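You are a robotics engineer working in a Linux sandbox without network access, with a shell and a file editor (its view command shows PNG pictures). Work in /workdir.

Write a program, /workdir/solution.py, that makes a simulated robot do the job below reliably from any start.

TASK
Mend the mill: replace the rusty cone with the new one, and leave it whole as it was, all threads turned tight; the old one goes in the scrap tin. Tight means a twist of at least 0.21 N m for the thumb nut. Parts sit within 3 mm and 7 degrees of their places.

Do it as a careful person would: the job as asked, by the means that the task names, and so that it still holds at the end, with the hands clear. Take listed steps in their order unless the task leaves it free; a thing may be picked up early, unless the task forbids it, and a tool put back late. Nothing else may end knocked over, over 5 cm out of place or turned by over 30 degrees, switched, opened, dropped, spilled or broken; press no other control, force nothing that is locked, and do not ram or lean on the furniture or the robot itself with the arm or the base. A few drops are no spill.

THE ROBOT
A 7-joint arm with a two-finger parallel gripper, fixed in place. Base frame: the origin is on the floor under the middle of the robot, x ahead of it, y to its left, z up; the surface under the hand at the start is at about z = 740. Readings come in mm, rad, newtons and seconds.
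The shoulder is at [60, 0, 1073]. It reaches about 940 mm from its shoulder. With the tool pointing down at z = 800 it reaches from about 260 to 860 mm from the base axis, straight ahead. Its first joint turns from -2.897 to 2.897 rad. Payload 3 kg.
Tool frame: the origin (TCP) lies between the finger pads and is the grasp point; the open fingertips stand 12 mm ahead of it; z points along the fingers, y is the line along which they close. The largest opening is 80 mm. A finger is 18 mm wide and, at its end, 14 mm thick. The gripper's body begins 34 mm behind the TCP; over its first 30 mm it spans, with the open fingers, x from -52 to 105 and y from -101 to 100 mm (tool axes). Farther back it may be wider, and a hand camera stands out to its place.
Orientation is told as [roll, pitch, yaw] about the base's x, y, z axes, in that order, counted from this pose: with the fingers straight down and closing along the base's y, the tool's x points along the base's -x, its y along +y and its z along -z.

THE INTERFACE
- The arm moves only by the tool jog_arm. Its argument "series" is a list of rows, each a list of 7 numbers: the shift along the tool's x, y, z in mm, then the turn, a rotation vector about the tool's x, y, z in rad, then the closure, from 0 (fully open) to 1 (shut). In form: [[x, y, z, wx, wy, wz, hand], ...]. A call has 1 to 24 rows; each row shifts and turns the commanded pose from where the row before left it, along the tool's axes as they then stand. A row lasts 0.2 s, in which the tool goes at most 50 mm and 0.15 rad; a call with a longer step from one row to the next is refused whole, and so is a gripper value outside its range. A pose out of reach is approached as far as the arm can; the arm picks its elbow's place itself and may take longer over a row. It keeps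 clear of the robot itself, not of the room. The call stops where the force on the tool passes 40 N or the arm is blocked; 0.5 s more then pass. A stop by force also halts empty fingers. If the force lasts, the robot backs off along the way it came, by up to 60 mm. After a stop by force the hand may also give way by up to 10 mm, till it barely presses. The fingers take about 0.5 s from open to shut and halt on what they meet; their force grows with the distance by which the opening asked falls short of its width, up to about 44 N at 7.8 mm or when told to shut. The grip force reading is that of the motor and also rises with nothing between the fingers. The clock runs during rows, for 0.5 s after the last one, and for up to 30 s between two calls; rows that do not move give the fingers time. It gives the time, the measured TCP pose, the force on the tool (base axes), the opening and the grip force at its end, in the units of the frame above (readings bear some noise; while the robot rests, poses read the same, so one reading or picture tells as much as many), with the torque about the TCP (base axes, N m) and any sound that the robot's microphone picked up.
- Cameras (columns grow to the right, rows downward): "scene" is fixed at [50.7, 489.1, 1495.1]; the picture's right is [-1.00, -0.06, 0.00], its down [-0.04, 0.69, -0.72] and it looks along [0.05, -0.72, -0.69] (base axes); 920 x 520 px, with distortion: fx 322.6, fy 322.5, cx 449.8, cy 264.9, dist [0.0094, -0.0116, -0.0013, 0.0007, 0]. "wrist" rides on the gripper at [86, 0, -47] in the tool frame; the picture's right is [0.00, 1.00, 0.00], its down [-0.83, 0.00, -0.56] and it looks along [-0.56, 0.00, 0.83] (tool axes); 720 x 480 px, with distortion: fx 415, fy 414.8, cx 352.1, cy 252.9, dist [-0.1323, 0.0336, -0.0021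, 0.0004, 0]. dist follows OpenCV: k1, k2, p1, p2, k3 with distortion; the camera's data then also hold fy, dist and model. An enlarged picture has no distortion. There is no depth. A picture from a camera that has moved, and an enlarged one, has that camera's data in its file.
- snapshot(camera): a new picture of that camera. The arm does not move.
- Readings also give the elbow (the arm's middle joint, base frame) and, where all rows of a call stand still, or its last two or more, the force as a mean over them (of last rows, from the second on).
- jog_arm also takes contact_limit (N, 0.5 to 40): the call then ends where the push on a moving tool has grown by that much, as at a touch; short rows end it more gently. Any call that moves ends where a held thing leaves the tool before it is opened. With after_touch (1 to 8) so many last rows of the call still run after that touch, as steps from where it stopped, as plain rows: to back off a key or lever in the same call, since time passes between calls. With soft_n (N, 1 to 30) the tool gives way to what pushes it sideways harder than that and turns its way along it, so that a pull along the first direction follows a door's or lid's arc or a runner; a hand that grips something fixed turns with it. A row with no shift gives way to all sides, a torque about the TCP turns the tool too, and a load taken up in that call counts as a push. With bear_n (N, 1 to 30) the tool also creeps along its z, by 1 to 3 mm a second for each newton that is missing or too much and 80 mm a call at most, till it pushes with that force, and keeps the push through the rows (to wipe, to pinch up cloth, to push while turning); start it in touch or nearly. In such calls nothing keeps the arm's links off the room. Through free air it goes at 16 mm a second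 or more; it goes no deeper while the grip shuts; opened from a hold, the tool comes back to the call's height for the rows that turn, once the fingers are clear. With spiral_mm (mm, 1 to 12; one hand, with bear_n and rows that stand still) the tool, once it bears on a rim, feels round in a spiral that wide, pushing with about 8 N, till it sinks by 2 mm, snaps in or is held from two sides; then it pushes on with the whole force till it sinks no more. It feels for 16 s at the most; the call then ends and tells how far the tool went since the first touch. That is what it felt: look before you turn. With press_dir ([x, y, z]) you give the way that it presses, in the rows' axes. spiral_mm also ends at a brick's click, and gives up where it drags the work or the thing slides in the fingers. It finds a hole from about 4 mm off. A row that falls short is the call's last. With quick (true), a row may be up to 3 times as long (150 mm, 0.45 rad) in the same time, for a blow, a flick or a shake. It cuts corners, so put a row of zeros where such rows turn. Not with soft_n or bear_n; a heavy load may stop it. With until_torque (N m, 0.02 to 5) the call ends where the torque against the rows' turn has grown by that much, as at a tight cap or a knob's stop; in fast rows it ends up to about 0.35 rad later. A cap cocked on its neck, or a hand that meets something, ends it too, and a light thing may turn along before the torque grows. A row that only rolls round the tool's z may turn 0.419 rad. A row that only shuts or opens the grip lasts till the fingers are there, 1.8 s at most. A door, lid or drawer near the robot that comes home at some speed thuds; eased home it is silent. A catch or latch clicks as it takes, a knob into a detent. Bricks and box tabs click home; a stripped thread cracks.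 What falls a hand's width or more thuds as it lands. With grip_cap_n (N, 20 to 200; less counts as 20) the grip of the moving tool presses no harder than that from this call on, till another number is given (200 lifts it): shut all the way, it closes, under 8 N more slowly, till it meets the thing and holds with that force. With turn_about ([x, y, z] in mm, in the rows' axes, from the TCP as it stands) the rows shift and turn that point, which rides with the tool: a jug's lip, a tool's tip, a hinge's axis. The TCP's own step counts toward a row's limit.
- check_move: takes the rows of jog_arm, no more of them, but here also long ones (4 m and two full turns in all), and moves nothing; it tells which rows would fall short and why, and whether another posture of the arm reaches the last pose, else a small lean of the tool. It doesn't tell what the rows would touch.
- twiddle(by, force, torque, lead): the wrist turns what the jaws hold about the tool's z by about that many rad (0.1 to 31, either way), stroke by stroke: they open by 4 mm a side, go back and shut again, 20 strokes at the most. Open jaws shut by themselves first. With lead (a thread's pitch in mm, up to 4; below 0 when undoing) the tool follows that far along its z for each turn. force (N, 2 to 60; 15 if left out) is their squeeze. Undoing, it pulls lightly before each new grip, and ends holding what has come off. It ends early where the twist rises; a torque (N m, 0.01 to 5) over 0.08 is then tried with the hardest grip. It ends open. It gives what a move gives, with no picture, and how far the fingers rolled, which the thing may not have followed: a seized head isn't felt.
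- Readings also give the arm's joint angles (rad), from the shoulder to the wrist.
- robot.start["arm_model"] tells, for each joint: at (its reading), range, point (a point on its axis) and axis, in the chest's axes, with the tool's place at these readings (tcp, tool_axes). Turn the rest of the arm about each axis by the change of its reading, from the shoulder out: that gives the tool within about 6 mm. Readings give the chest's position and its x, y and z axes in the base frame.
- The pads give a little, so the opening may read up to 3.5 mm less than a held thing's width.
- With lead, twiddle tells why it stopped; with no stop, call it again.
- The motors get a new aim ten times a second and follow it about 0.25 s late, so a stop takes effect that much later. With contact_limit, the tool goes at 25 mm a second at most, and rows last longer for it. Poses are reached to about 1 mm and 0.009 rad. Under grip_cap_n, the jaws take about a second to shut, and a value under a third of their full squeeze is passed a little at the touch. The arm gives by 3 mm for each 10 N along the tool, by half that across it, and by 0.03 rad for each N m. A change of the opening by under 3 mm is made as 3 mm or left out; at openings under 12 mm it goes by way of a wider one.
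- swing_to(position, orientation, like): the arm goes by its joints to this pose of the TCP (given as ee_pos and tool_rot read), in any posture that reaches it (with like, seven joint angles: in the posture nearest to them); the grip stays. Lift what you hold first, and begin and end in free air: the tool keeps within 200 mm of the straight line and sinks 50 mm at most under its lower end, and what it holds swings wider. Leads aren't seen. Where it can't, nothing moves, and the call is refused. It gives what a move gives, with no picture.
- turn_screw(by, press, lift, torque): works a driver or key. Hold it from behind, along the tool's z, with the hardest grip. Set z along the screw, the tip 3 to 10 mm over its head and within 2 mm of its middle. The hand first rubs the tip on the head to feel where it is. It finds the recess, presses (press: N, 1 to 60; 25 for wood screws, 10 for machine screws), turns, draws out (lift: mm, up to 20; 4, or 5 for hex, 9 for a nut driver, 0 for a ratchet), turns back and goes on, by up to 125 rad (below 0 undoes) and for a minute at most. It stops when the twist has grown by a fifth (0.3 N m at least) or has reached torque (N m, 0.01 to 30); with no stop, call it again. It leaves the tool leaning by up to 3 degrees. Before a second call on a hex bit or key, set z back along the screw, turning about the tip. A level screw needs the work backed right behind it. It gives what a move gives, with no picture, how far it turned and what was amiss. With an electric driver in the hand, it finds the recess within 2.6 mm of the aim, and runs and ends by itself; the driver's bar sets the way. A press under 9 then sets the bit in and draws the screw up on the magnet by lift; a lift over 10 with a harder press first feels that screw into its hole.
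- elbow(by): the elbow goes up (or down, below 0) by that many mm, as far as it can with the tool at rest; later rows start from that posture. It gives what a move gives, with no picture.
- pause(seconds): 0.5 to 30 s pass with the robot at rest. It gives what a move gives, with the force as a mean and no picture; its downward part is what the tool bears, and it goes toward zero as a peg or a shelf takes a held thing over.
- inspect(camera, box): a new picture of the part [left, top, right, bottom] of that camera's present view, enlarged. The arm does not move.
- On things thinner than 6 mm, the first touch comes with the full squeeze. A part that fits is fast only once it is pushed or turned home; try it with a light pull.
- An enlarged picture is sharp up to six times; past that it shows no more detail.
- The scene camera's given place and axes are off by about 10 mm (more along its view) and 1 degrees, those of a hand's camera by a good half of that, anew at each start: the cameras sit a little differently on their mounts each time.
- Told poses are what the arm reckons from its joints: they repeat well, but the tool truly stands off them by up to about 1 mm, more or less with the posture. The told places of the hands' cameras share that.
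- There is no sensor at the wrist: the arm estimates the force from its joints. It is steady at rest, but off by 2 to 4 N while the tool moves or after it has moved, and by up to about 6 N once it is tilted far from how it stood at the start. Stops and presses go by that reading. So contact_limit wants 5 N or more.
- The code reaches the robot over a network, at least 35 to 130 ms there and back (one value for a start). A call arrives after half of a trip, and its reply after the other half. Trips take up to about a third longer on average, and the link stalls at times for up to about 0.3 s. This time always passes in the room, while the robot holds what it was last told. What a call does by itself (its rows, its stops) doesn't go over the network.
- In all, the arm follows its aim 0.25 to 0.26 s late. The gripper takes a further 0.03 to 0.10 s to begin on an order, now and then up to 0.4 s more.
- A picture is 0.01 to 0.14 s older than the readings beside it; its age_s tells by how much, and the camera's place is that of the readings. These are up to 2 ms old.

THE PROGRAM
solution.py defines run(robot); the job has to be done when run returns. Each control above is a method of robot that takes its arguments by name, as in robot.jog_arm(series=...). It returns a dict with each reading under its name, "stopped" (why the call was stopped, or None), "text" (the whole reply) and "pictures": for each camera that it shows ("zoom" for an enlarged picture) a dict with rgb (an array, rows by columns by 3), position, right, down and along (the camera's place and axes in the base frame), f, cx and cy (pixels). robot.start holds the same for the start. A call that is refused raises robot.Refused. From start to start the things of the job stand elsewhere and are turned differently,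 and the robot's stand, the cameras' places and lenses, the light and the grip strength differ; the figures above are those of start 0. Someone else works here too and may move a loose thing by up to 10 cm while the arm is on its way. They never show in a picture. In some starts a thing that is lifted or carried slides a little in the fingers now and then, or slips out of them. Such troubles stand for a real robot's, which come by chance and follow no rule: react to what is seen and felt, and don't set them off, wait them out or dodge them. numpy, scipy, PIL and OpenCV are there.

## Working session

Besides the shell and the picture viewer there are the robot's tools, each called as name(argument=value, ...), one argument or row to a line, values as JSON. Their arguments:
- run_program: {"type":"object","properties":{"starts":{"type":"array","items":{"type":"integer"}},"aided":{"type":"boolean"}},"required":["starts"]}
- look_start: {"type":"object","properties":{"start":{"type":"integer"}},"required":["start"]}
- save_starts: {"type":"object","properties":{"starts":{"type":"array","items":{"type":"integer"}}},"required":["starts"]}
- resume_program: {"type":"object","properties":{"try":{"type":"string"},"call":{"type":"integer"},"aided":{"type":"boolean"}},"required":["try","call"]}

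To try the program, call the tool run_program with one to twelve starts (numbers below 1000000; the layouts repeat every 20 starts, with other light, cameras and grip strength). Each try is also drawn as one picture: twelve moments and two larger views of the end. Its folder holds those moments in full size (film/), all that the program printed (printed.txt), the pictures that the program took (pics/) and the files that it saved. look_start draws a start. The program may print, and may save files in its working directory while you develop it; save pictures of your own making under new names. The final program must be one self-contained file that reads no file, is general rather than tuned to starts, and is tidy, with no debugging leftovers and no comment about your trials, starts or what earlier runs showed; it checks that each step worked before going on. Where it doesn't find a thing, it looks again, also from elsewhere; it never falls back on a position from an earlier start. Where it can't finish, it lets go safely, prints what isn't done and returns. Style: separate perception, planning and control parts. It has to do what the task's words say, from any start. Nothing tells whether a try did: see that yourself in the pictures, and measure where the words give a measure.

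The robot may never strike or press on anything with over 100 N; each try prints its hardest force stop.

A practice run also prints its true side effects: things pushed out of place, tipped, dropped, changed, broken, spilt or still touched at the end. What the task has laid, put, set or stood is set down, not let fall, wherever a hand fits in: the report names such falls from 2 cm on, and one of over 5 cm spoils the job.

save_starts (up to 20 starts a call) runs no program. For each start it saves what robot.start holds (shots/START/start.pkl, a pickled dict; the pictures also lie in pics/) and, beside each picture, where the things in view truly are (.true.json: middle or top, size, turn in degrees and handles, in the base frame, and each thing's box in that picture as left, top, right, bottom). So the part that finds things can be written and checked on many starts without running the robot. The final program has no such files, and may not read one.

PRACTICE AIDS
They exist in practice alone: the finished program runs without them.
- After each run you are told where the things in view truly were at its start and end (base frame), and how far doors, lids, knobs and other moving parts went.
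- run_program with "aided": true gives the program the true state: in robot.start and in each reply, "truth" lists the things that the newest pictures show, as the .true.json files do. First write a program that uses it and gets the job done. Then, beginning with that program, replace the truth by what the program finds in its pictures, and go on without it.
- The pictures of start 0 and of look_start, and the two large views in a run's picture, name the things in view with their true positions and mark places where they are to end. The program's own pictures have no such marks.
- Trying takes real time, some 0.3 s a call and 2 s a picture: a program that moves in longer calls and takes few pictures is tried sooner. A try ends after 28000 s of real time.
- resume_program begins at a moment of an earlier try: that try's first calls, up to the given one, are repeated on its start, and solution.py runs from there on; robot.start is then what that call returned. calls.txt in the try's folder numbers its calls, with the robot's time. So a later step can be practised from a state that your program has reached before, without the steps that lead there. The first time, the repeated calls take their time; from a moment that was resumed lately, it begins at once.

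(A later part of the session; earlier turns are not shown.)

```bash
cd /workdir; cat src/2_see.py
```

```text
# ======================================================================================
# Perception
# ======================================================================================

def sample(image, pixels):
    """Bilinear values of an image at an array of pixels whose last axis is (column, row)."""
    count = pixels.size // 2
    maps = np.resize(pixels.astype(np.float32), (count // 256 + 1, 256, 2))
    values = cv2.remap(image, maps, None, cv2.INTER_LINEAR).reshape(-1, *image.shape[2:])
    return values[:count].reshape(pixels.shape[:-1] + image.shape[2:])


def against_wood(lab):
    """Hue, saturation and lightness of a picture, relative to those of the table top in it."""
    light, a, b = np.moveaxis(lab, 2, 0)
    hue, saturation = np.degrees(np.arctan2(b, a)), np.hypot(a, b) / (light + 16)
    wood = (hue > 58) & (hue < 92) & (saturation > 0.18) & (light > 25)
    if not wood.any():
        wood = ~wood
    return (wrap(hue - np.median(hue[wood]), 360), saturation / max(np.median(saturation[wood]), 0.1),
            light / max(np.median(light[wood]), 1))


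class View:
    """One wrist picture. `mount` leads from the camera's told pose to its true one."""

    def __init__(self, picture, mount):
        self.rgb = picture["rgb"]
        self.mount = mount
        self.told = frame(picture["position"])
        axes = np.array([picture["right"], picture["down"], picture["along"]]).T
        self.told[:3, :3] = Rotation.from_matrix(axes).as_matrix()
        self.focal = np.array([picture["f"], picture.get("fy", picture["f"])])
        self.centre = np.array([picture["cx"], picture["cy"]])
        self.distortion = np.array(picture.get("dist", [0] * 5), float)
        lab = cv2.cvtColor(self.rgb.astype(np.float32) / 255, cv2.COLOR_RGB2Lab)
        self.lab = cv2.GaussianBlur(lab, (0, 0), 0.8)
        self.colours = against_wood(cv2.GaussianBlur(lab, (0, 0), 1.4))
        self.clear = np.zeros(self.rgb.shape[:2], np.float32)
        self.clear[3:-3, 3:-3] = 1
        self._fields = {}

    @property
    def pose(self):
        return self.told @ self.mount

    def lens(self, points):
        """Pixels of points given in the camera's frame."""
        x, y = np.moveaxis(points[..., :2] / np.maximum(points[..., 2:], 1.0), -1, 0)
        k1, k2, p1, p2, k3 = self.distortion
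        r2 = np.minimum(x * x + y * y, 3.0)
        k = 1 + r2 * (k1 + r2 * (k2 + r2 * k3))
        u = x * k + 2 * p1 * x * y + p2 * (r2 + 2 * x * x)
        v = y * k + 2 * p2 * x * y + p1 * (r2 + 2 * y * y)
        return np.clip(np.stack([u, v], -1) * self.focal + self.centre, -5000, 5000)

    def pixels(self, points):
        return self.lens(apply(np.linalg.inv(self.pose), points))

    def scale(self, point):
        """Pixels to the mm at a point."""
        return self.focal[0] / np.linalg.norm(point - self.pose[:3, 3])

    def without(self, *bodies, margin=3):
        """The same picture, less the parts that these convex clouds of points cover."""
        view = copy(self)
        view.clear, view._fields = self.clear.copy(), {}
        for points in bodies:
            points = apply(np.linalg.inv(self.pose), points)
            pixels = self.lens(points[points[:, 2] > 10])
            if len(pixels):
                hull = cv2.convexHull(pixels.round().astype(np.int32))
                cv2.fillConvexPoly(view.clear, hull, 0)
                cv2.polylines(view.clear, [hull], True, 0, 2 * margin)
        return view

    def tinted(self, tint):
        """1 where hue, saturation and lightness, taken against the table's, lie in these ranges."""
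        inside = [(channel > low) & (channel < high) for channel, (low, high) in zip(self.colours, tint)]
        return np.all(inside, 0) * self.clear

    def edge_field(self, blur):
        """Edge strength (0 to 1) and direction at each pixel, as a vector of twice the angle."""
        if blur not in self._fields:
            gx = cv2.Sobel(self.lab, cv2.CV_32F, 1, 0, scale=1 / 8)
            gy = cv2.Sobel(self.lab, cv2.CV_32F, 0, 1, scale=1 / 8)
            double = np.dstack([(gx * gx - gy * gy).sum(2), 2 * (gx * gy).sum(2)])
            double /= np.linalg.norm(double, axis=2, keepdims=True) + 2.5
            self._fields[blur] = cv2.GaussianBlur(double * self.clear[..., None], (0, 0), blur)
        return self._fields[blur]

    def edge_offsets(self, pixels, normals, reach):
        """Distance along each normal to the best edge within reach, and trust in it."""
        steps = span(-reach - 1, reach + 1, 0.5)
        sideways = normals[:, None, None, ::-1] * [-1, 1] * np.array([-1.3, 0, 1.3])[:, None]
        strips = pixels[:, None, None] + normals[:, None, None] * steps[:, None, None] + sideways
        colours = sample(self.lab, strips).mean(2)
        slope = np.linalg.norm(colours[:, 2:] - colours[:, :-2], axis=2)
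        before, middle, after = slope[:, :-2], slope[:, 1:-1], slope[:, 2:]
        strength = middle ** 2 / (middle ** 2 + 6) * ((middle > before) & (middle >= after))
        best = np.argmax(strength * np.exp(-0.5 * (steps[2:-2] / reach) ** 2), 1)
        a, b, c, trust = (v[np.arange(len(best)), best] for v in (before, middle, after, strength))
        offsets = steps[2:-2][best] + 0.25 * np.clip((c - a) / np.maximum(2 * b - a - c, 1e-6), -1, 1)
        return offsets, trust * (sample(self.clear, pixels) > 0.99)


def image_edges(view, solids, to_camera, spacing=6.0):
    """A body's visible edge points, their pixels and their normals in the picture."""
    eye = np.linalg.inv(to_camera)[:3, 3]
    points, tangents = outline(solids, eye, spacing * np.linalg.norm(eye) / view.focal[0])
    pixels = view.lens(apply(to_camera, points))
    along = view.lens(apply(to_camera, points + 0.1 * tangents)) - pixels
    along /= np.linalg.norm(along, axis=1, keepdims=True) + 1e-9
    return points, pixels, along[:, ::-1] * [1, -1]


def agreement(view, pixels, normals, blur):
    """How well the picture has an edge at each model pixel: 1 is fully, 0 is chance."""
    nx, ny = normals.T
    return (sample(view.edge_field(blur), pixels) * np.stack([nx * nx - ny * ny, 2 * nx * ny], 1)).sum(-1)


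def support(view, solids, pose):
    """The share of a body's outline that the picture confirms, and how much outline that is."""
    _, pixels, normals = image_edges(view, solids, np.linalg.inv(view.pose) @ pose, 3.0)
    visible = sample(view.clear, pixels) > 0.99
    if visible.mean() < 0.25:
        return 0.0, 0
    return agreement(view, pixels[visible], normals[visible], 0.6).mean(), visible.sum()


def match(view, solids, pose, shifts, step):
    """How well a picture's edges suit a pose at each of some shifts, which lie `step` apart."""
    blur = np.clip(round(1.2 * step * view.scale(pose[:3, 3])) / 2, 1, 6)
    points, _, normals = image_edges(view, solids, np.linalg.inv(view.pose) @ pose, 4 + blur)
    pixels = view.pixels(apply(pose, points) + shifts[:, None])
    visible = sample(view.clear, pixels).sum(1)
    return agreement(view, pixels, normals, blur).sum(1) / np.maximum(visible, 0.6 * len(points))


def sweep(view, solids, pose, shifts, step):
    """The best of some shifts of a pose, and its score."""
    scores = match(view, solids, pose, shifts, step)
    return frame(shifts[np.argmax(scores)]) @ pose, scores.max()


def fit_edges(views, solids, to_camera, freedom, reaches=(6, 4, 2, 2)):
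    """Parameters x for which the outline at to_camera(x, view) lies on the pictures' edges.

    `freedom` is the spread expected of each parameter about zero."""
    freedom = np.array(freedom, float)
    x = np.zeros(len(freedom))
    for reach in reaches:
        rows, offsets, trust = [], [], []
        for view in views:
            points, pixels, normals = image_edges(view, solids, to_camera(x, view))
            nudged = [view.lens(apply(to_camera(x + d, view), points)) for d in np.diag(freedom / 100)]
            rows.append(100 * np.stack([((n - pixels) * normals).sum(1) for n in nudged], 1))
            for gathered, new in zip((offsets, trust), view.edge_offsets(pixels, normals, reach)):
                gathered.append(new)
        rows, offsets, trust = np.vstack(rows), np.hstack(offsets), np.hstack(trust)
        step = np.zeros(len(x))
        for scale in reach * np.array([1, 0.6, 0.4, 0.3, 0.25]):
            weighted = rows.T * trust / (1 + ((offsets - rows @ step) / scale) ** 2) ** 2
            step = np.linalg.solve(weighted @ rows + np.eye(len(x)), weighted @ offsets - x / freedom)
        x = x + step * freedom
    return x


SLIDE = ((5, 0, 0, 0, 0, 0), (0, 5, 0, 0, 0, 0))
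RISE = ((0, 0, 5, 0, 0, 0),)
SPIN = ((0, 0, 0, 0, 0, 0.1),)
TIP = ((0, 0, 0, 0.2, 0, 0), (0, 0, 0, 0, 0.2, 0))
PROPPED = (0.35, 0.75, 1.15, 2.0, 2.7)


def refine(views, solids, pose, moves, reaches=(6, 4, 2, 2)):
    """Fit a pose to pictures. `moves` are the ways it may be off, each a shift and a turn."""
    moves = np.array(moves, float)

    def moved(x):
        change = x @ moves
        result = frame(pose[:3, 3] + change[:3], change[3:])
        result[:3, :3] = result[:3, :3] @ pose[:3, :3]
        return result

    return moved(fit_edges(views, solids, lambda x, view: np.linalg.inv(view.pose) @ moved(x),
                           np.ones(len(moves)), reaches))


def marks(view, thing, pose):
    """The share of a thing's outline that a picture confirms at a pose, and the weight of that sighting.

    The weight grows with the confirmed outline and with how well the thing's tint stands out there."""
    share, length = support(view, thing.shape(pose), pose)
    pixels = view.pixels(apply(pose, thing.bulk[::3]))
    hull = cv2.convexHull(pixels.astype(np.float32))[:, 0]
    rim = np.linspace(hull, np.roll(hull, 1, 0), 5).reshape(-1, 2) - hull.mean(0)
    outside = hull.mean(0) + rim * (1.25 + 4 / (np.linalg.norm(rim, axis=1, keepdims=True) + 1e-6))
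    tinted = view.tinted(thing.tint)
    within, beside = (sample(tinted, p).sum() / max(sample(view.clear, p).sum(), 1) for p in (pixels, outside))
    if within < 0.15:
        return 0.0, 0.0
    return share, (share - 0.6 * thing.least) * length * within * (1.2 - beside) ** 2


def evidence(view, thing, pose):
    """How strongly a picture speaks for a thing at a pose; 0 if outline or colour don't fit."""
    share, weight = marks(view, thing, pose)
    return weight if share >= thing.least else 0.0


def settle(view, thing, pose, reaches=(6, 4, 2, 2)):
    """Fit the pose of a thing at rest to a picture."""
    is_round = thing.period == 0 and abs(pose[2, 2]) > 0.99
    return refine([view], thing.shape(pose), pose, SLIDE if is_round else SLIDE + SPIN, reaches)


def promising(view, thing, spots):
    """Those spots over which the picture has the thing's colour and some edges."""
    size = np.ptp(thing.bulk, axis=0)
    middles = spots + UP * min(size) / 2
    pixels = view.pixels(middles)
    seen = sample(view.clear, pixels) > 0.5
    if not seen.any():
        return spots[seen]
    window = (int(1.2 * size[0] * view.scale(middles[seen].mean(0))),) * 2
    edges = cv2.blur(np.linalg.norm(view.edge_field(0.6), axis=2), window)
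    tinted = cv2.blur(view.tinted(thing.tint), window)
    return spots[seen & (sample(tinted, pixels) > thing.cover) & (sample(edges, pixels) > 3 / window[0])]


def guesses(view, thing, spots, step, tilts=None, count=6):
    """Poses at rest over some spots that suit a picture's edges best, a few for each way of resting."""
    spots = promising(view, thing, spots)
    turn = 2 * step / np.ptp(thing.bulk, axis=0).max() * 1.5
    tiles = np.column_stack([(spots[:, :2] - spots[:, :2].min(0, initial=1e6)) // 70, spots[:, 2]])
    for tilt in tilts or thing.tilts:
        coarse = []
        for tile in np.unique(tiles, axis=0):
            near = spots[(tiles == tile).all(1)]
            for yaw in span(0, thing.period or (2 * np.pi if abs(np.sin(tilt)) > 0.1 else 0), turn):
                pose = thing.resting(tilt, yaw, near.mean(0))
                coarse.append(sweep(view, thing.shape(pose), pose, near - near.mean(0), step))
        for pose, _ in sorted(coarse, key=lambda found: -found[1])[:count]:
            yield settle(view, thing, pose)


def loose_guesses(views, part, spots, step):
    """Poses that suit several pictures, for a part that is propped up or lies on something."""
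    for view in views:
        for pose in guesses(view, part, spots, step, part.tilts + PROPPED, 1):
            sight = view.pose[:3, 3] - part.middle(pose)
            lifts = span(-8, 56, 2)[:, None] * sight / sight[2]
            scores = sum(match(each, part.shape(pose), pose, lifts, 3) for each in views)
            yield refine(views, part.shape(pose), frame(lifts[np.argmax(scores)]) @ pose,
                         SLIDE + RISE + SPIN + TIP, (12, 10, 8, 6, 4, 3, 2))


def search(view, thing, spots, step):
    """Poses in which a picture shows a thing upright over some spots, the likeliest first."""
    sightings = [(evidence(view, thing, pose), pose) for pose in guesses(view, thing, spots, step, (0.0,))]
    return [pose for weight, pose in sorted(sightings, key=lambda found: -found[0]) if weight > 0]


def calibrate(views, mill):
    """Fit the camera's mount, which the views share, and the whole mill's pose to views from all sides."""
    mount, solids = views[0].mount, mill_with(STACK).solids
    shifts = []
    for view in views:
        axes = view.pose[:3, :3]
        shifted, _ = sweep(view, solids, mill, grid(span(-36, 36, 3), span(-36, 36, 3)) @ axes[:, :2].T, 3)
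        shifts.append((axes[:, :2].T, axes[:, :2].T @ (shifted - mill)[:3, 3]))
    system = np.vstack([np.hstack([axes[:, :2], -np.eye(2)]) for axes, _ in shifts])
    rough = np.linalg.lstsq(system, np.hstack([shift for _, shift in shifts]), rcond=None)[0]
    mill = frame((*rough[:2], 0)) @ mill
    mount[:] = mount @ frame((*rough[2:], 0))

    def to_camera(x, view):
        return np.linalg.inv(view.pose @ frame(x[:3], x[3:6])) @ mill @ standing(*x[6:])

    x = fit_edges(views, solids, to_camera, (8, 8, 10, 0.015, 0.015, 0.015, 8, 8, 5, 0.05),
                  (14, 12, 10, 8, 6, 4, 3, 2, 2))
    mount[:] = mount @ frame(x[:3], x[3:6])
    return mill @ standing(*x[6:])


CELL = 2.0
SEAT_PLAY, CRANK_PLAY = 2.5, np.radians(5)
PLAIN = 0.35                   # with this share of its outline confirmed, a thing is no look-alike
WOOD = ((-9, 9), (0.5, 1.4), (0.35, 9))
PLACES = "seated", "on the shaft", "on the box", "in the tin", "on the table"
SEATED, ON_SHAFT, ON_BOX, IN_TIN, ON_TABLE = PLACES


class Sighting(NamedTuple):
    """What several pictures make of a pose."""
    weight: float
    share: float               # of the outline that they confirm
    pose: np.ndarray


def best_of(sightings, least=0.0):
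    """The weightiest sighting with over this share of the outline confirmed, or None."""
    good = [each for each in sightings if each and each.weight > 0 and each.share > least]
    return max(good, key=lambda each: each.weight, default=None)


def is_upright(pose):
    return pose[2, 2] > 0.95


def around(centre, radius, step):
    offsets = grid(span(-radius, radius, step), span(-radius, radius, step))
    return np.asarray(centre)[:2] + offsets[np.hypot(*offsets.T) <= radius]


class Scene:
    """What is known of the table: the poses of the things, and where its top has been seen bare."""

    def __init__(self, mill):
        self.table = mill[2, 3]
        self.poses = {MILL: mill}
        self.crank_turn = 0.0
        for part in STACK:
            self.poses[part] = self.seat(part)
        self.corner = mill[:2, 3] - 640
        axes = [span(start, start + 1280, CELL) for start in self.corner]
        self.cells = grid(*axes, [self.table]).reshape(len(axes[0]), -1, 3)
        self.bare = np.zeros(self.cells.shape[:2], np.uint8)
        self.covered = []          # spots on which parts stood during the survey

    # ---- where things are

    def body(self, thing):
        return apply(self.poses[thing], thing.bulk)

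    def middle(self, thing):
        return thing.middle(self.poses[thing])

    def over(self, thing, half, points):
        """Which points lie over the square of this half width in the middle of a thing."""
        if thing not in self.poses:
            return np.zeros(len(points), bool)
        pose = self.poses[thing]
        return np.abs((points[:, :2] - pose[:2, 3]) @ pose[:2, :2]).max(1) < half

    def levels(self, points):
        """The height of the surface on which something would rest at each point."""
        return (self.table + BOX_TOP * self.over(MILL, BOX_HALF, points)
                + TIN_FLOOR * self.over(TIN, TIN_HALF, points))

    def seat(self, part):
        """The pose that a part is to have on the mill."""
        return self.poses[MILL] @ standing(0, 0, part.seat, self.crank_turn if part is CRANK else 0)

    def crank_error(self):
        return wrap(heading(self.poses[CRANK][:, 0]) - heading(self.seat(CRANK)[:, 0]))

    def is_on_shaft(self, pose):
        return is_upright(pose) and np.hypot(*(pose - self.poses[MILL])[:2, 3]) < 5

    def is_shaft_spot(self, thing, spot):
        return isinstance(thing, Part) and self.is_on_shaft(frame(spot))

    def spot_of(self, thing):
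        """The point to look at for a thing: its middle, or the shaft where it is on that."""
        middle, pose = self.middle(thing), self.poses[thing]
        return np.array([*pose[:2, 3], middle[2]]) if self.is_on_shaft(pose) else middle

    def place_of(self, part):
        pose, middle = self.poses[part], self.middle(part)[None]
        if self.is_on_shaft(pose):
            askew = part is CRANK and abs(self.crank_error()) > CRANK_PLAY
            return SEATED if abs(pose[2, 3] - self.table - part.seat) < SEAT_PLAY and not askew else ON_SHAFT
        if self.over(MILL, BOX_HALF, middle)[0]:
            return ON_BOX
        return IN_TIN if self.over(TIN, TIN_HALF, middle)[0] else ON_TABLE

    def parts(self, *places):
        return [thing for thing in self.poses if isinstance(thing, Part) and self.place_of(thing) in places]

    def stands(self, part):
        """Whether a part stands flat on its foot, not propped up and not on another."""
        pose = self.poses[part]
        return pose[2, 2] > 0.999 and abs(pose[2, 3] - self.levels(self.middle(part)[None])[0]) < SEAT_PLAY

    def is_at(self, part, place):
        return part in self.parts(place) and (place != ON_TABLE or self.stands(part))

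    def riders(self, thing):
        """The parts that go along when this thing is moved."""
        return self.parts(*{MILL: (SEATED, ON_SHAFT, ON_BOX), TIN: (IN_TIN,)}.get(thing, ()))

    def put(self, thing, pose):
        """Note a new sighting. Pictures can't tell how a round or square thing is turned, so keep that."""
        before = self.poses.get(thing)
        if before is not None and is_upright(pose) and is_upright(before):
            turn = heading(pose[:, 0]) - heading(before[:, 0])
            pose = pose @ frame(turn=(0, 0, (wrap(turn, thing.period) if thing.period else 0) - turn))
            for rider in self.riders(thing):
                self.poses[rider] = pose @ np.linalg.inv(before) @ self.poses[rider]
        self.poses[thing] = pose

    # ---- the map of the table

    def cell(self, points):
        index = ((points[:, :2] - self.corner) / CELL).round().astype(int)
        return tuple(np.clip(index, 0, len(self.bare) - 1).T)

    def add_to_map(self, view):
        view = view.without(*(self.body(thing) for thing in self.poses))
        wood = cv2.erode(view.tinted(WOOD), np.ones((3, 3)))
        self.bare |= sample(wood, view.pixels(self.cells)) > 0.99

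    def tops(self, things):
        """A map of the heights of these things over the table."""
        heights = np.zeros(self.bare.shape, np.float32)
        for thing in things:
            points = self.body(thing)
            np.maximum.at(heights, self.cell(points), points[:, 2] - self.table)
        return cv2.morphologyEx(heights, cv2.MORPH_CLOSE, np.ones((3, 3)))

    def clear_map_under(self, thing):
        self.bare |= cv2.dilate((self.tops([thing]) > 0).astype(np.uint8), disc(7))

    def clutter(self):
        """A map of how high unknown things may be: low near bare table, rising away from it.

        To the robot's sides it rises steeply, as furniture may stand at the table's edge there."""
        bare = cv2.morphologyEx(self.bare, cv2.MORPH_CLOSE, np.ones((3, 3)))
        _, labels, stats, _ = cv2.connectedComponentsWithStats(cv2.erode(bare, disc(6)), connectivity=4)
        main = labels == 1 + np.argmax([*stats[1:, cv2.CC_STAT_AREA], 0])
        bare &= cv2.dilate(main.astype(np.uint8), disc(12))
        inward = CELL * cv2.distanceTransform(1 - bare, cv2.DIST_L2, 5)
        aside = np.abs(self.cells[..., 1]) > np.maximum(self.cells[..., 0], 380)
        heights = np.clip(1.4 * inward, 28, 270) + aside * np.clip(4 * (inward - 25), 0, 200)
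        return np.where(bare, 0, heights).astype(np.float32)

    # ---- finding things in pictures

    def looks(self, thing):
        return mill_with(self.parts(SEATED)) if thing is MILL else thing

    def alone(self, view, thing, spot):
        """A picture less the parts that could hide a thing at a spot, or be mistaken for it."""
        if self.is_shaft_spot(thing, spot):
            others = [part for part in self.parts(SEATED, ON_SHAFT) if part.seat > thing.seat]
        else:
            others = set(self.parts(*PLACES)) - {thing, *self.riders(thing)}
        return view.without(*map(self.body, others))

    def spots(self, thing, centre, radius, step):
        """Points of the surfaces near a centre on which a thing may rest."""
        points = around(centre, radius, step)
        points = points[self.clutter()[self.cell(points)] < 75]
        levels = self.levels(points) if isinstance(thing, Part) else np.full(len(points), self.table)
        return np.column_stack([points, levels])

    def sight(self, view, thing, centre, radius):
        """Poses in which a picture shows a thing upright near a point, the likeliest first."""
        step = np.clip(np.ptp(thing.bulk, axis=0).max() / 14, 2, 6)
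        view = view.without(*(self.body(other) for other in self.poses if other not in (thing, MILL)))
        return search(view, thing, self.spots(thing, centre, radius, step), step)

    def locate(self, views, thing):
        """Note where several pictures agree that a thing stands upright on the table."""
        sightings = [(evidence(view, thing, pose), index, pose) for index, view in enumerate(views)
                     for pose in self.sight(view, thing, self.middle(MILL), 480)]
        best = 0.0
        for weight, index, pose in sightings:
            seconds = {other: second for second, other, near in sightings
                       if other != index and np.linalg.norm((near - pose)[:3, 3]) < 6}
            if seconds and weight + sum(seconds.values()) > best:
                best, self.poses[thing] = weight + sum(seconds.values()), pose

    def without_parts(self, view):
        return view.without(*map(self.body, self.parts(*PLACES)), margin=7)

    def changes(self, view, before, thing):
        """Points where a thing may lie that an earlier picture from the same place doesn't show."""
        views = self.without_parts(view), before
        pixels = [each.pixels(self.cells) for each in views]
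        seen = np.all([sample(each.clear, at) > 0.99 for each, at in zip(views, pixels)], 0)
        now, then = (unshaded(sample(each.lab, at)) for each, at in zip(views, pixels))
        change = np.min([np.linalg.norm(now - np.roll(then, shift, (0, 1)), axis=2)
                         for shift in grid((-1, 0, 1), (-1, 0, 1))], 0)
        changed = cv2.morphologyEx(np.uint8(seen & (change > 7)), cv2.MORPH_CLOSE, disc(6))
        count, labels = cv2.connectedComponents(cv2.morphologyEx(changed, cv2.MORPH_OPEN, disc(3)))
        eye, half = view.pose[:3, 3], np.ptp(thing.bulk, axis=0).min() / 2
        found = []
        for blob in (labels == label for label in range(1, count)):
            ray = self.cells[blob].mean(0) - eye
            low, high = (eye + ray * (1 + (level + half) / ray[2]) for level in (0, BOX_TOP))
            point = high if self.over(MILL, BOX_HALF, high[None])[0] else low
            if blob.sum() * CELL ** 2 > 120 and self.clutter()[self.cell(point[None])][0] < 75:
                found.append((change[blob].sum(), point))
        return [point for _, point in sorted(found, key=lambda entry: -entry[0])]

    def hiding_places(self, part, last):
        """Spots where a part may lie without showing as a change, from under its last place outward."""
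        spots = [np.array([*last[:2], self.levels(last[None])[0] + 10]), *self.covered,
                 np.array([*self.poses[MILL][:2, 3], part.middle(self.seat(part))[2]]),
                 *map(self.middle, self.parts(ON_TABLE, ON_BOX, IN_TIN))]
        return sorted(spots, key=lambda spot: np.hypot(*(spot - last)[:2]))

    def shaft_guesses(self, view, part):
        """Poses on the shaft that suit a picture: the crank may point anywhere and sag, the others may be stuck."""
        seat = self.seat(part)
        if part is not CRANK:
            lifts = span(4, min(SHAFT_TOP - part.seat, 36), 1)[:, None] * UP
            return [seat, sweep(view, part.solids, seat, lifts, 1)[0]]
        starts = [seat @ frame(turn=(0, 0, yaw)) @ frame(turn=(0, sag, 0))
                  for yaw in span(0, 2 * np.pi, 0.07) for sag in (0, 0.12)]
        return [max((sweep(view, CRANK.solids, start, np.zeros((1, 3)), 3) for start in starts),
                    key=lambda found: found[1])[0]]

    def fit(self, view, thing, pose):
        """The pose near this one that suits a picture best."""
        if not isinstance(thing, Part):
            return settle(view, self.looks(thing), pose, (8, 6, 4, 2, 2))
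        if not self.is_on_shaft(pose):
            return settle(view, thing, pose)
        if thing is CRANK:
            return refine([view], CRANK.solids, pose, SPIN + ((0, 0, 0, *0.1 * pose[:3, 1]),), (10, 8, 6, 4, 2, 2))
        return refine([view], thing.solids, pose, RISE, (3, 2, 2))

    def verdict(self, views, thing, pose, odds=1.0):
        """The sighting that several pictures give when a pose is fitted to each."""
        fits = [self.fit(view, thing, pose) for view in views]
        shares, weights = np.array([marks(view, self.looks(thing), fit) for view, fit in zip(views, fits)]).T
        middles = np.array([thing.middle(fit) for fit in fits])
        strays = np.linalg.norm(middles - np.median(middles, 0), axis=1)
        return Sighting(odds * np.sum(weights * np.exp(-(strays / 3) ** 2)), np.median(shares), central(thing, fits))

    def recognise(self, views, thing, spot):
        """The sighting of a thing near a spot that pictures from several sides agree on, or None."""
        views = [self.alone(view, thing, spot) for view in views]
        if self.is_shaft_spot(thing, spot):
            home = self.seat(thing)[2, 3] + SEAT_PLAY
            return best_of((self.verdict(views, thing, pose, 1.0 if pose[2, 3] < home else 0.6)
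                            for view in views for pose in self.shaft_guesses(view, thing)), 0.9 * thing.least)
        size = np.ptp(thing.bulk, axis=0).max()
        step = np.clip(size / 22, 2, 6)
        spots = self.spots(thing, spot, 20 + size / 3, step)
        resting = best_of((self.verdict(views, thing, pose) for view in views
                           for pose in guesses(view, self.looks(thing), spots, step, count=2)), 0.9 * thing.least)
        if not isinstance(thing, Part) or best_of([resting], 1.7 * thing.least):
            return resting
        loose = (self.verdict(views, thing, pose, 0.7) for pose in loose_guesses(views, thing, spots, step)
                 if apply(pose, thing.bulk)[:, 2].min() > self.table - 4)
        return best_of([resting, best_of(loose, 1.15 * thing.least)])

    def confirm(self, view, thing):
        """Bring a thing's pose up to date from a close picture; False unless it is about as expected."""
        spot, looks, before = self.spot_of(thing), self.looks(thing), self.poses[thing]
        view = self.alone(view, thing, spot)
        starts = [before]
        if not self.is_shaft_spot(thing, spot):
            shifts = np.pad(around((0, 0), 8, 1.5), ((0, 0), (0, 1)))
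            starts.append(sweep(view, looks.shape(before), before, shifts, 1.5)[0])
        pose = max((self.fit(view, thing, start) for start in starts), key=lambda fit: evidence(view, looks, fit))
        if evidence(view, looks, pose) == 0 or abs(pose[2, 3] - before[2, 3]) > SEAT_PLAY:
            return False
        self.put(thing, pose)
        return True


def central(thing, poses):
    """That one of some poses which lies nearest to the others."""
    points = np.array([apply(pose, thing.bulk[::20]) for pose in poses])
    return poses[np.argmin(np.linalg.norm(points[:, None] - points, axis=3).sum((1, 2)))]


def unshaded(lab):
    """An image of colour and of local contrast, in which soft shadows hardly show."""
    light = lab[..., :1] + 16
    contrast = np.log(light[..., 0]) - cv2.GaussianBlur(np.log(light[..., 0]), (0, 0), 4)
    return np.dstack([70 * lab[..., 1:] / light, 50 * contrast])


def disc(radius):
    size = 2 * int(round(radius / CELL)) + 1
    return cv2.getStructuringElement(cv2.MORPH_ELLIPSE, (size, size))
```

```bash
cd /workdir; cat src/3_plan.py
```

```text
# ======================================================================================
# Planning
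# ======================================================================================
# A stance of the hand is (x, y, z, yaw, lean, roll): the middle of its pads and how it is turned.

SHOULDER = np.array([60.0, 0.0, 1073.0])
UPPER_ARM, FOREARM, FOREARM_KINK, WRIST_OFFSET, WRIST_BACK = 326.6, 392.8, 0.21, 88.0, 207.0
BULGES = (-15.0, 80.0)         # the forearm ends in two balls, which lie this far to the side of the wrist
MID_TWIST = 0.785              # yaw against the arm's heading in the middle of the last joint's range
CAMERA = np.array([86.0, 0.0, -47.0])
SIGHTS = np.array([[-0.49, 0.0, 0.872], [-0.43, -0.48, 0.765], [-0.43, 0.48, 0.765]])
POINTING_DOWN = frame(turn=(0, np.pi, 0))
TURNS = span(-np.pi, np.pi, np.pi / 12)[1:]
LEANS = np.radians([-30, -20, -10, -4, 0, 4, 8, 15, 30, 42, 50, 58])
DEEPEST = SHAFT_TOP - 99       # with the pads any lower, the camera's strut lands on the shaft ...
DODGE = 0.1                    # ... unless the hand rolls this far aside
SHORT_DROP = 14.0              # the farthest that a part may have to sink when the fingers open
DETOUR = 6.0                   # the cost of putting a part down only to take it up again
CRANK_LEAD = 0.015             # the nut's last turn drags the crank back by about this much
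BALL = Lathe(((32, -54), (60, -20), (60, 20))).surface(12)


def tool_pose(stance):
    x, y, z, yaw, lean, roll = stance
    return (standing(x, y, z, yaw) @ frame(turn=(roll, 0, 0)) @ frame(turn=(0, lean + np.pi, 0))
            @ frame((0, 0, -PAD_AHEAD)))


def wound(yaw, position):
    """The same yaw, counted as the wrist has to wind to it."""
    middle = heading(position[:3] - SHOULDER) + MID_TWIST
    return middle + wrap(yaw - middle)


def stance_of(tool):
    pads = apply(tool, (0, 0, PAD_AHEAD))
    yaw, roll, lean = Rotation.from_matrix((tool @ POINTING_DOWN)[:3, :3]).as_euler("ZXY")
    return np.array([*pads, wound(yaw, pads), lean, roll])


def stance_at(pads, yaw, lean, roll=0.0):
    return np.array([*pads, wound(yaw, pads), lean, roll])


def raised(stance, by):
    return stance + [0, 0, by, 0, 0, 0]


def between(start, goal, step, turn):
    """Evenly spaced stances after the start, up to the goal."""
    count = max(1, np.linalg.norm((goal - start)[:3]) / step, np.linalg.norm((goal - start)[3:]) / turn)
    return np.linspace(start, goal, int(np.ceil(count)) + 1)[1:]


def turning(start, goal):
    return 0.3 * np.linalg.norm((goal - start)[3:])


def posture(stance):
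    """The hand's root, the wrist, the elbow and the forearm's axis when the elbow is up."""
    tool = tool_pose(stance)
    along = tool[:3, 2]
    root = tool[:3, 3] - WRIST_BACK * along
    axis = flat(heading(root - SHOULDER))
    for _ in range(4):
        offset = axis - (axis @ along) * along
        wrist = root - WRIST_OFFSET * offset / np.linalg.norm(offset)
        line = wrist - SHOULDER
        out, reach = flat(heading(line)), np.linalg.norm(line)
        cosine = (reach ** 2 + FOREARM ** 2 - UPPER_ARM ** 2) / (2 * reach * FOREARM)
        pitch = np.arcsin(line[2] / reach) - np.arccos(min(cosine, 1))
        axis = out * np.cos(pitch - FOREARM_KINK) + UP * np.sin(pitch - FOREARM_KINK)
    return root, wrist, wrist - FOREARM * (out * np.cos(pitch) + UP * np.sin(pitch)), axis


def stretch(stance):
    """How far the arm is toward each of its limits: 0 is at ease, 1 is at the limit."""
    root, wrist, _, axis = posture(stance)
    x, y, z = tool_pose(stance)[:3, :3].T
    reach, bend = np.linalg.norm(wrist - SHOULDER), np.arccos(axis @ z)
    bent_back = z[2] > np.cos(bend) * axis[2]
    twist = abs(wrap(np.arctan2((wrist - root) @ y, (wrist - root) @ x) - MID_TWIST))
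    yaw = stance[3] - heading(stance[:3] - SHOULDER)
    ranges = ((reach, 630, 712), (reach, 360, 270), (bend, 0.7, 0.5 if bent_back else 0.15), (twist, 2.3, 2.8),
              (yaw, -1.9, -2.3), (yaw, 2.9, 3.5))
    return np.maximum([(value - easy) / (limit - easy) for value, easy, limit in ranges], 0)


def strain(stance, allowed=1.0):
    """A cost that grows as the arm nears its limits, and is infinite past them."""
    shares = stretch(stance)
    return np.inf if np.any(shares > allowed) else 2 * np.sum(shares ** 2)


def hand_points(opening):
    return np.vstack([skin(HAND, 8), finger(-1, round(opening)), finger(1, round(opening))])


def arm_points(stance, points):
    """Points of the arm's end in the room; `points` are those that ride with the tool."""
    root, wrist, elbow, axis = posture(stance)
    tool = tool_pose(stance)
    side = np.cross(axis, tool[:3, 2])
    ends = wrist + np.outer(BULGES, side / np.linalg.norm(side))
    centres = (root, *np.linspace(ends, (elbow, elbow), 7)[:4].reshape(-1, 3))
    return np.vstack([apply(tool, points), *(BALL + centre for centre in centres)])


def lowest(pose, points):
    return apply(pose, points)[:, 2].min()


def cheapest(options, extra):
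    """The (cost, option) of least cost, to which extra(option) is added as seldom as will do."""
    best = np.inf, None
    for cost, option in sorted(options, key=lambda entry: entry[0]):
        if cost >= best[0]:
            break
        cost += extra(option)
        if cost < best[0]:
            best = cost, option
    return best


@dataclass
class Load:
    """A part in the fingers."""
    part: Part
    grip: np.ndarray           # its pose in the tool's frame
    width: float
    for_mill: bool             # whether it is held so that it can be seated
    sag: float = 0.0           # how much too early it touched down last time, as it does once it has slid

    @property
    def body(self):
        return apply(self.grip, self.part.bulk)

    def depth(self, tool):
        """The heights of the part's and of the hand's lowest point, the latter less a little clearance."""
        return lowest(tool, self.body), lowest(tool, hand_points(self.width)) - 1

    def settings(self):
        """Ways to set the part down, as (cost, lean, where the pads are from the spot at yaw 0).

        The cost counts how far the part is from upright and how far it has yet to sink."""
        righting = wrap(np.arctan2(self.grip[0, 2], -self.grip[2, 2]))
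        for lean in (*LEANS, np.clip(righting, LEANS[0], LEANS[-1])):
            tool = tool_pose((0, 0, 0, 0, lean, 0))
            pose = tool @ self.grip
            foot, hand = self.depth(tool)
            gap = max(0.0, foot - hand)
            if gap < SHORT_DROP:
                tilt = np.arccos(np.clip(pose[2, 2], -1, 1))
                yield 3 * tilt + gap / 12, lean, np.array([*-self.part.middle(pose)[:2], gap - foot])


class Room:
    """The free space over the table: for some margins, a map of the heights to stay over."""
    MARGINS = ((15, 12, 0), (8, 5, 1), (3, 0, 3))      # beside, above, and the cost of having no more

    def __init__(self, scene, without=()):
        self.cell = scene.cell
        clutter = scene.clutter()
        self.near_clutter = cv2.dilate(clutter, disc(42)) > 0
        heights = np.maximum(clutter, scene.tops(set(scene.poses) - set(without)))
        self.floors = [scene.table + cv2.dilate(heights + above * (heights > 0), disc(beside))
                       for beside, above, _ in self.MARGINS]

    def shortfall(self, points):
        """How far these points have to rise to be well clear."""
        return max(0.0, (self.floors[0][self.cell(points)] - points[:, 2]).max())

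    def exposure(self, path):
        """How far a path runs over or close by unknown things."""
        steps = np.hypot(*np.diff(path[:, :2], axis=0).T)
        return steps @ self.near_clutter[self.cell(path[1:])]

    def cramp(self, points):
        cells = self.cell(points)
        for floor, (_, _, cost) in zip(self.floors, self.MARGINS):
            if np.all(floor[cells] <= points[:, 2] + 0.5):
                return cost
        return np.inf


class Planner:
    """Chooses stances and paths. Those that the arm has failed at are shunned from then on."""

    def __init__(self, scene):
        self.scene = scene
        self.failed = []

    def supposing(self, part, pose):
        """A planner for the scene as it would be with a part at this pose."""
        planner = copy(self)
        planner.scene = copy(self.scene)
        planner.scene.poses = {**self.scene.poses, part: pose}
        return planner

    def cost(self, stance, points, room):
        cost = max(strain(stance), strain(raised(stance, 40)))
        if cost < np.inf:
            cost += room.cramp(arm_points(stance, points))
        return cost + sum(4 for other in self.failed
                          if np.linalg.norm((stance - other) * [1, 1, 0.2, 150, 150, 0]) < 60)

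    def hover(self, stance, points, least=25.0):
        """The stance over this one from which the hand is free to travel."""
        return raised(stance, max(least, Room(self.scene).shortfall(arm_points(stance, points))))

    def route(self, start, goal, points, laden):
        """The corners of a clear path, or None.

        A laden hand keeps to its lean on the way, and rather goes round other people's things than over them."""
        room = Room(self.scene)
        middle = (start + goal)[:3] / 2
        allowed = np.maximum(stretch(start) + 0.1, 1.05)
        options = [(0.0, [])]
        for back in (0, 100, 200):
            spot = middle - back * flat(heading(middle - SHOULDER))
            easy = heading(spot - SHOULDER) + MID_TWIST + np.array([-2.3, 2.3])
            for lean in (1,) if laden else (1, 0):
                vias = [np.array([*spot, np.clip(end[3], *easy), lean * end[4], 0]) for end in (start, goal)]
                options.append((1 + back / 100, vias))
        for aside in (-150, -100, -50, 50, 100, 150) if laden else ():
            shift = np.pad(aside * flat(heading(goal - start) + QUARTER), (0, 3))
            options.append((abs(aside) / 250, [(start + goal) / 2 + shift]))

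        def lifted(vias):
            corners = [start, *vias, goal]
            path = np.vstack([between(a, b, 10, 0.06) for a, b in zip(corners, corners[1:])])
            needs = [(stance[2], room.shortfall(arm_points(stance, points))) for stance in path]
            height = max((z + need for z, need in needs if need > 0.5), default=0)
            return [raised(corner, max(0, height - corner[2])) for corner in corners] + [goal]

        def trouble(vias):
            corners = lifted(vias)
            path = np.vstack([between(a, b, 20, 0.15) for a, b in zip(corners, corners[1:])])
            return 0.5 * max(strain(stance, allowed) for stance in path) + laden * room.exposure(path) / 50

        _, vias = cheapest(options, trouble)
        return None if vias is None else lifted(vias)

    def vantage(self, target, distance, current, points, wish=None):
        """A stance from which the camera has a free view of a point, turned about as wished."""
        room = Room(self.scene)
        wish = current if wish is None else wish
        rays = (points - CAMERA) / np.linalg.norm(points - CAMERA, axis=1, keepdims=True)
        past_load = SIGHTS[np.argmin(np.maximum((rays @ SIGHTS.T).max(0), 0.995))]
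        sight = CAMERA + span(0, distance - 90, 10)[:, None] * past_load
        options = []
        for turn, lean, farther in grid(TURNS, sorted({0.0, LEAN / 2, LEAN, wish[4]}), (0, 30, 70, 130)):
            tool = tool_pose((0, 0, 0, wish[3] + turn, lean, 0))
            stance = stance_at(target - apply(tool, CAMERA + (distance + farther) * past_load), wish[3] + turn, lean)
            options.append((3 * turning(wish, stance) + farther / 100, stance))
        return cheapest(options, lambda stance: self.cost(stance, np.vstack([points, sight]), room))[1]

    # ---- taking a part

    def pinches(self, part, pose, for_mill):
        """Where the pads can close on a part that lies at a pose, as (cost, point, yaw, width)."""
        axis, upright = heading(pose[:, 2]), abs(pose[2, 2]) > 0.97
        for rank, (x, z, width) in enumerate([part.hold] if for_mill else part.handles):
            if not upright:
                yaws = [(0, axis), (0, axis + np.pi)]
            elif part is CRANK and x == 0:
                yaws = [(turn / 2 + abs(skew), heading(pose[:, 0]) + turn + skew)
                        for turn in (0, np.pi) for skew in (-0.2, -0.1, 0, 0.1, 0.2)]
            else:
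                yaws = [(0, heading(pose[:, 0]) + turn) for turn in TURNS]
            yield from ((rank / 2 + cost, apply(pose, (x, 0, z)), yaw, width) for cost, yaw in yaws)
        if abs(pose[2, 2]) < 0.2 and part.period == 0:
            across, _, length = np.ptp(part.bulk, axis=0)
            for turn in (-QUARTER, QUARTER):
                yield 3, part.middle(pose) + (across / 2 - 10) * UP, axis + turn, length

    def taking(self, part, for_mill, current):
        """The cost and best (stance, opening, load) for taking a part; for_mill asks for the seating grip."""
        scene, pose = self.scene, self.scene.poses[part]
        on_shaft = scene.is_on_shaft(pose)
        seating_grip = for_mill or on_shaft
        room = Room(scene, [part, MILL, *scene.parts(SEATED, ON_SHAFT)] if on_shaft else [part])
        level = scene.levels(part.middle(pose)[None])[0]
        own_top = None if seating_grip else scene.table + scene.tops([part])
        options = []
        for cost, pads, yaw, width in self.pinches(part, pose, seating_grip):
            roll = DODGE if on_shaft and pads[2] < scene.table + DEEPEST else 0.0
            for lean in (part.lean,) if seating_grip else LEANS:
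                rise = max(0.0, level + 1.5 - lowest(tool_pose((*pads, 0, lean, 0)), finger(1, 0)))
                stance = stance_at(pads + rise * UP, yaw, lean, roll)
                load = Load(part, np.linalg.inv(tool_pose(stance)) @ pose, width, seating_grip)
                options += [(cost + rise / 5 + (18 - spare) / 9 + turning(current, stance),
                             (stance, min(width + spare, 79), load)) for spare in (18, 9)]

        def extra(option):
            stance, opening, load = option
            cost = self.cost(stance, hand_points(opening), room)
            if cost == np.inf or on_shaft:
                return cost
            if for_mill:
                seating = stance_of(scene.seat(part) @ np.linalg.inv(load.grip))
                return cost + min(strain(seating), np.inf if part is CRANK else 1.5)
            hand = apply(tool_pose(stance), hand_points(opening))
            if np.any(hand[:, 2] < own_top[scene.cell(hand)]):
                return np.inf
            return cost + min((setting[0] for setting in load.settings()), default=np.inf)

        return cheapest(options, extra)

    def dragging(self, part, current):
        """The stances between which the shut fingers can drag a part by its top into the open, or None."""
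        scene, pose = self.scene, self.scene.poses[part]
        room, points = Room(scene, [part]), hand_points(0)
        body, middle = scene.body(part), scene.middle(part)
        crest = body[np.argmin(np.linalg.norm(body - middle - 60 * UP, axis=1))]
        starts = [stance_at(crest - apply(tool_pose((0, 0, 0, yaw, lean, 0)), (0, 0, 12)) + 9 * np.sin(lean) * UP,
                            yaw, lean) for yaw, lean in grid(TURNS, (0, LEAN / 2, LEAN))]
        starts = [(self.cost(start, points, room) + start[4] + turning(current, start), start) for start in starts]
        options = []
        for way, turn in grid((25, 50, 80), TURNS[::3]):
            shift = way * flat(turn)
            if (np.ptp(scene.levels(np.array([middle, middle + shift + 12 * flat(turn)]))) == 0
                    and all(room.cramp(body + share * shift + 5 * UP) < np.inf for share in (0.6, 1))):
                step = np.pad(shift, (0, 3))
                cost, start = cheapest(starts, lambda stance: self.cost(stance + step, points, room))
                if start is not None:
                    options.append((cost + way / 50, (start, start + step)))
        return cheapest(options, lambda ends: self.supposing(part, frame((ends[1] - ends[0])[:3]) @ pose)
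                        .taking(part, False, current)[0])[1]

    # ---- putting a part down

    def free_spots(self, part):
        """Spots on the table that have room for a part, with their costs."""
        scene = self.scene
        mill = scene.poses[MILL][:2, 3]
        spots = around(mill, 520, 20)
        free = (scene.clutter() == 0) & (scene.tops(scene.poses) == 0)
        gaps = CELL * cv2.distanceTransform(free.astype(np.uint8), cv2.DIST_L2, 5)[scene.cell(spots)]
        gaps -= np.ptp(part.bulk[:, 0]) / 2
        costs = np.hypot(*(spots - mill).T) / 150 + np.maximum(60 - gaps, 0) / 15
        costs += np.maximum(np.hypot(*(spots - SHOULDER[:2]).T) - np.hypot(*(mill - SHOULDER[:2])), 0) / 40
        for thing, berth in ((MILL, 160), (TIN, 130), (NEW_CONE, 135)):
            if thing in scene.poses:
                costs += np.maximum(berth - np.hypot(*(spots - scene.middle(thing)[:2]).T), 0) / 10
        return [(cost, np.array([*spot, scene.table])) for cost, spot in zip(costs[gaps > 15], spots[gaps > 15])]

    def putting(self, load, place, current, regrip=False):
        """The best stance for setting a held part down on the table or in the tin, or None.

        With `regrip`, the grip that seats the part has to be possible there afterwards."""
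        scene, part = self.scene, load.part
        room = Room(scene)
        points = np.vstack([hand_points(min(load.width + (4 if place == IN_TIN else 14), 79)), load.body])
        ways = sorted(load.settings(), key=lambda setting: setting[0])
        if place == IN_TIN:
            spots = [(np.hypot(x, y) / 20 + short / 4, apply(scene.poses[TIN], (x, y, TIN_FLOOR + short)))
                     for x, y, short in grid(span(-21, 21, 11), span(-21, 21, 11), (0, SHORT_DROP))]
        else:
            spots, ways = self.free_spots(part), ways[:1]
        options = []
        for (tilt_cost, lean, offset), turn in ((way, turn) for way in ways for turn in TURNS):
            yaw = current[3] + turn
            shift = apply(standing(0, 0, 0, yaw), offset)
            for cost, spot in spots:
                stance = stance_at(spot + shift, yaw, lean)
                options.append((cost + tilt_cost + 0.3 * abs(stance[3] - current[3]), stance))

        def extra(stance):
            cost = self.cost(stance, points, room)
            pose = tool_pose(stance) @ load.grip
            if cost < np.inf and regrip and is_upright(pose):
                cost += max(0.0, self.supposing(part, pose).taking(part, True, stance)[0] - 1.5)
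            return cost

        return cheapest(options, extra)[1]

    def seating(self, load, current):
        """The best stance in which a held part would be on its seat, or None."""
        scene, part = self.scene, load.part
        room = Room(scene, [MILL, *scene.parts(SEATED, ON_SHAFT)])
        options = []
        for turn in (0,) if part is CRANK else TURNS:
            stance = stance_of(scene.seat(part) @ frame(turn=(0, 0, turn)) @ np.linalg.inv(load.grip))
            options.append((turning(current, stance) + (turn != 0), stance))
        return cheapest(options, lambda stance: self.cost(stance, hand_points(load.width + 18), room))[1]

    def straightening(self, current):
        """The best stance in which the closing jaws bring the crank's knob to its place, or None."""
        scene = self.scene
        room = Room(scene, [MILL, *scene.parts(SEATED, ON_SHAFT)])
        crank = scene.seat(CRANK) @ frame(turn=(0, 0, CRANK_LEAD))
        stances = [stance_at(apply(crank, (64, 0, 27)), heading(crank[:, 0]) + turn, 0) for turn in (0, np.pi)]
        return cheapest([(turning(current, stance), stance) for stance in stances],
                        lambda stance: self.cost(stance, hand_points(64), room))[1]


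def next_step(scene):
    """The part to move next and the place for it, or None when the mill is mended."""
    mounted = [part for part in (OLD_CONE, *MENDED) if part in scene.parts(SEATED, ON_SHAFT)]
    if OLD_CONE in mounted[:-1]:
        return mounted[-1], ON_TABLE
    if OLD_CONE not in scene.parts(IN_TIN):
        return OLD_CONE, IN_TIN
    for index, part in enumerate(MENDED):
        if part not in scene.parts(SEATED):
            return (mounted[-1], ON_TABLE) if set(mounted) & set(MENDED[index + 1:]) else (part, SEATED)
    return None
```

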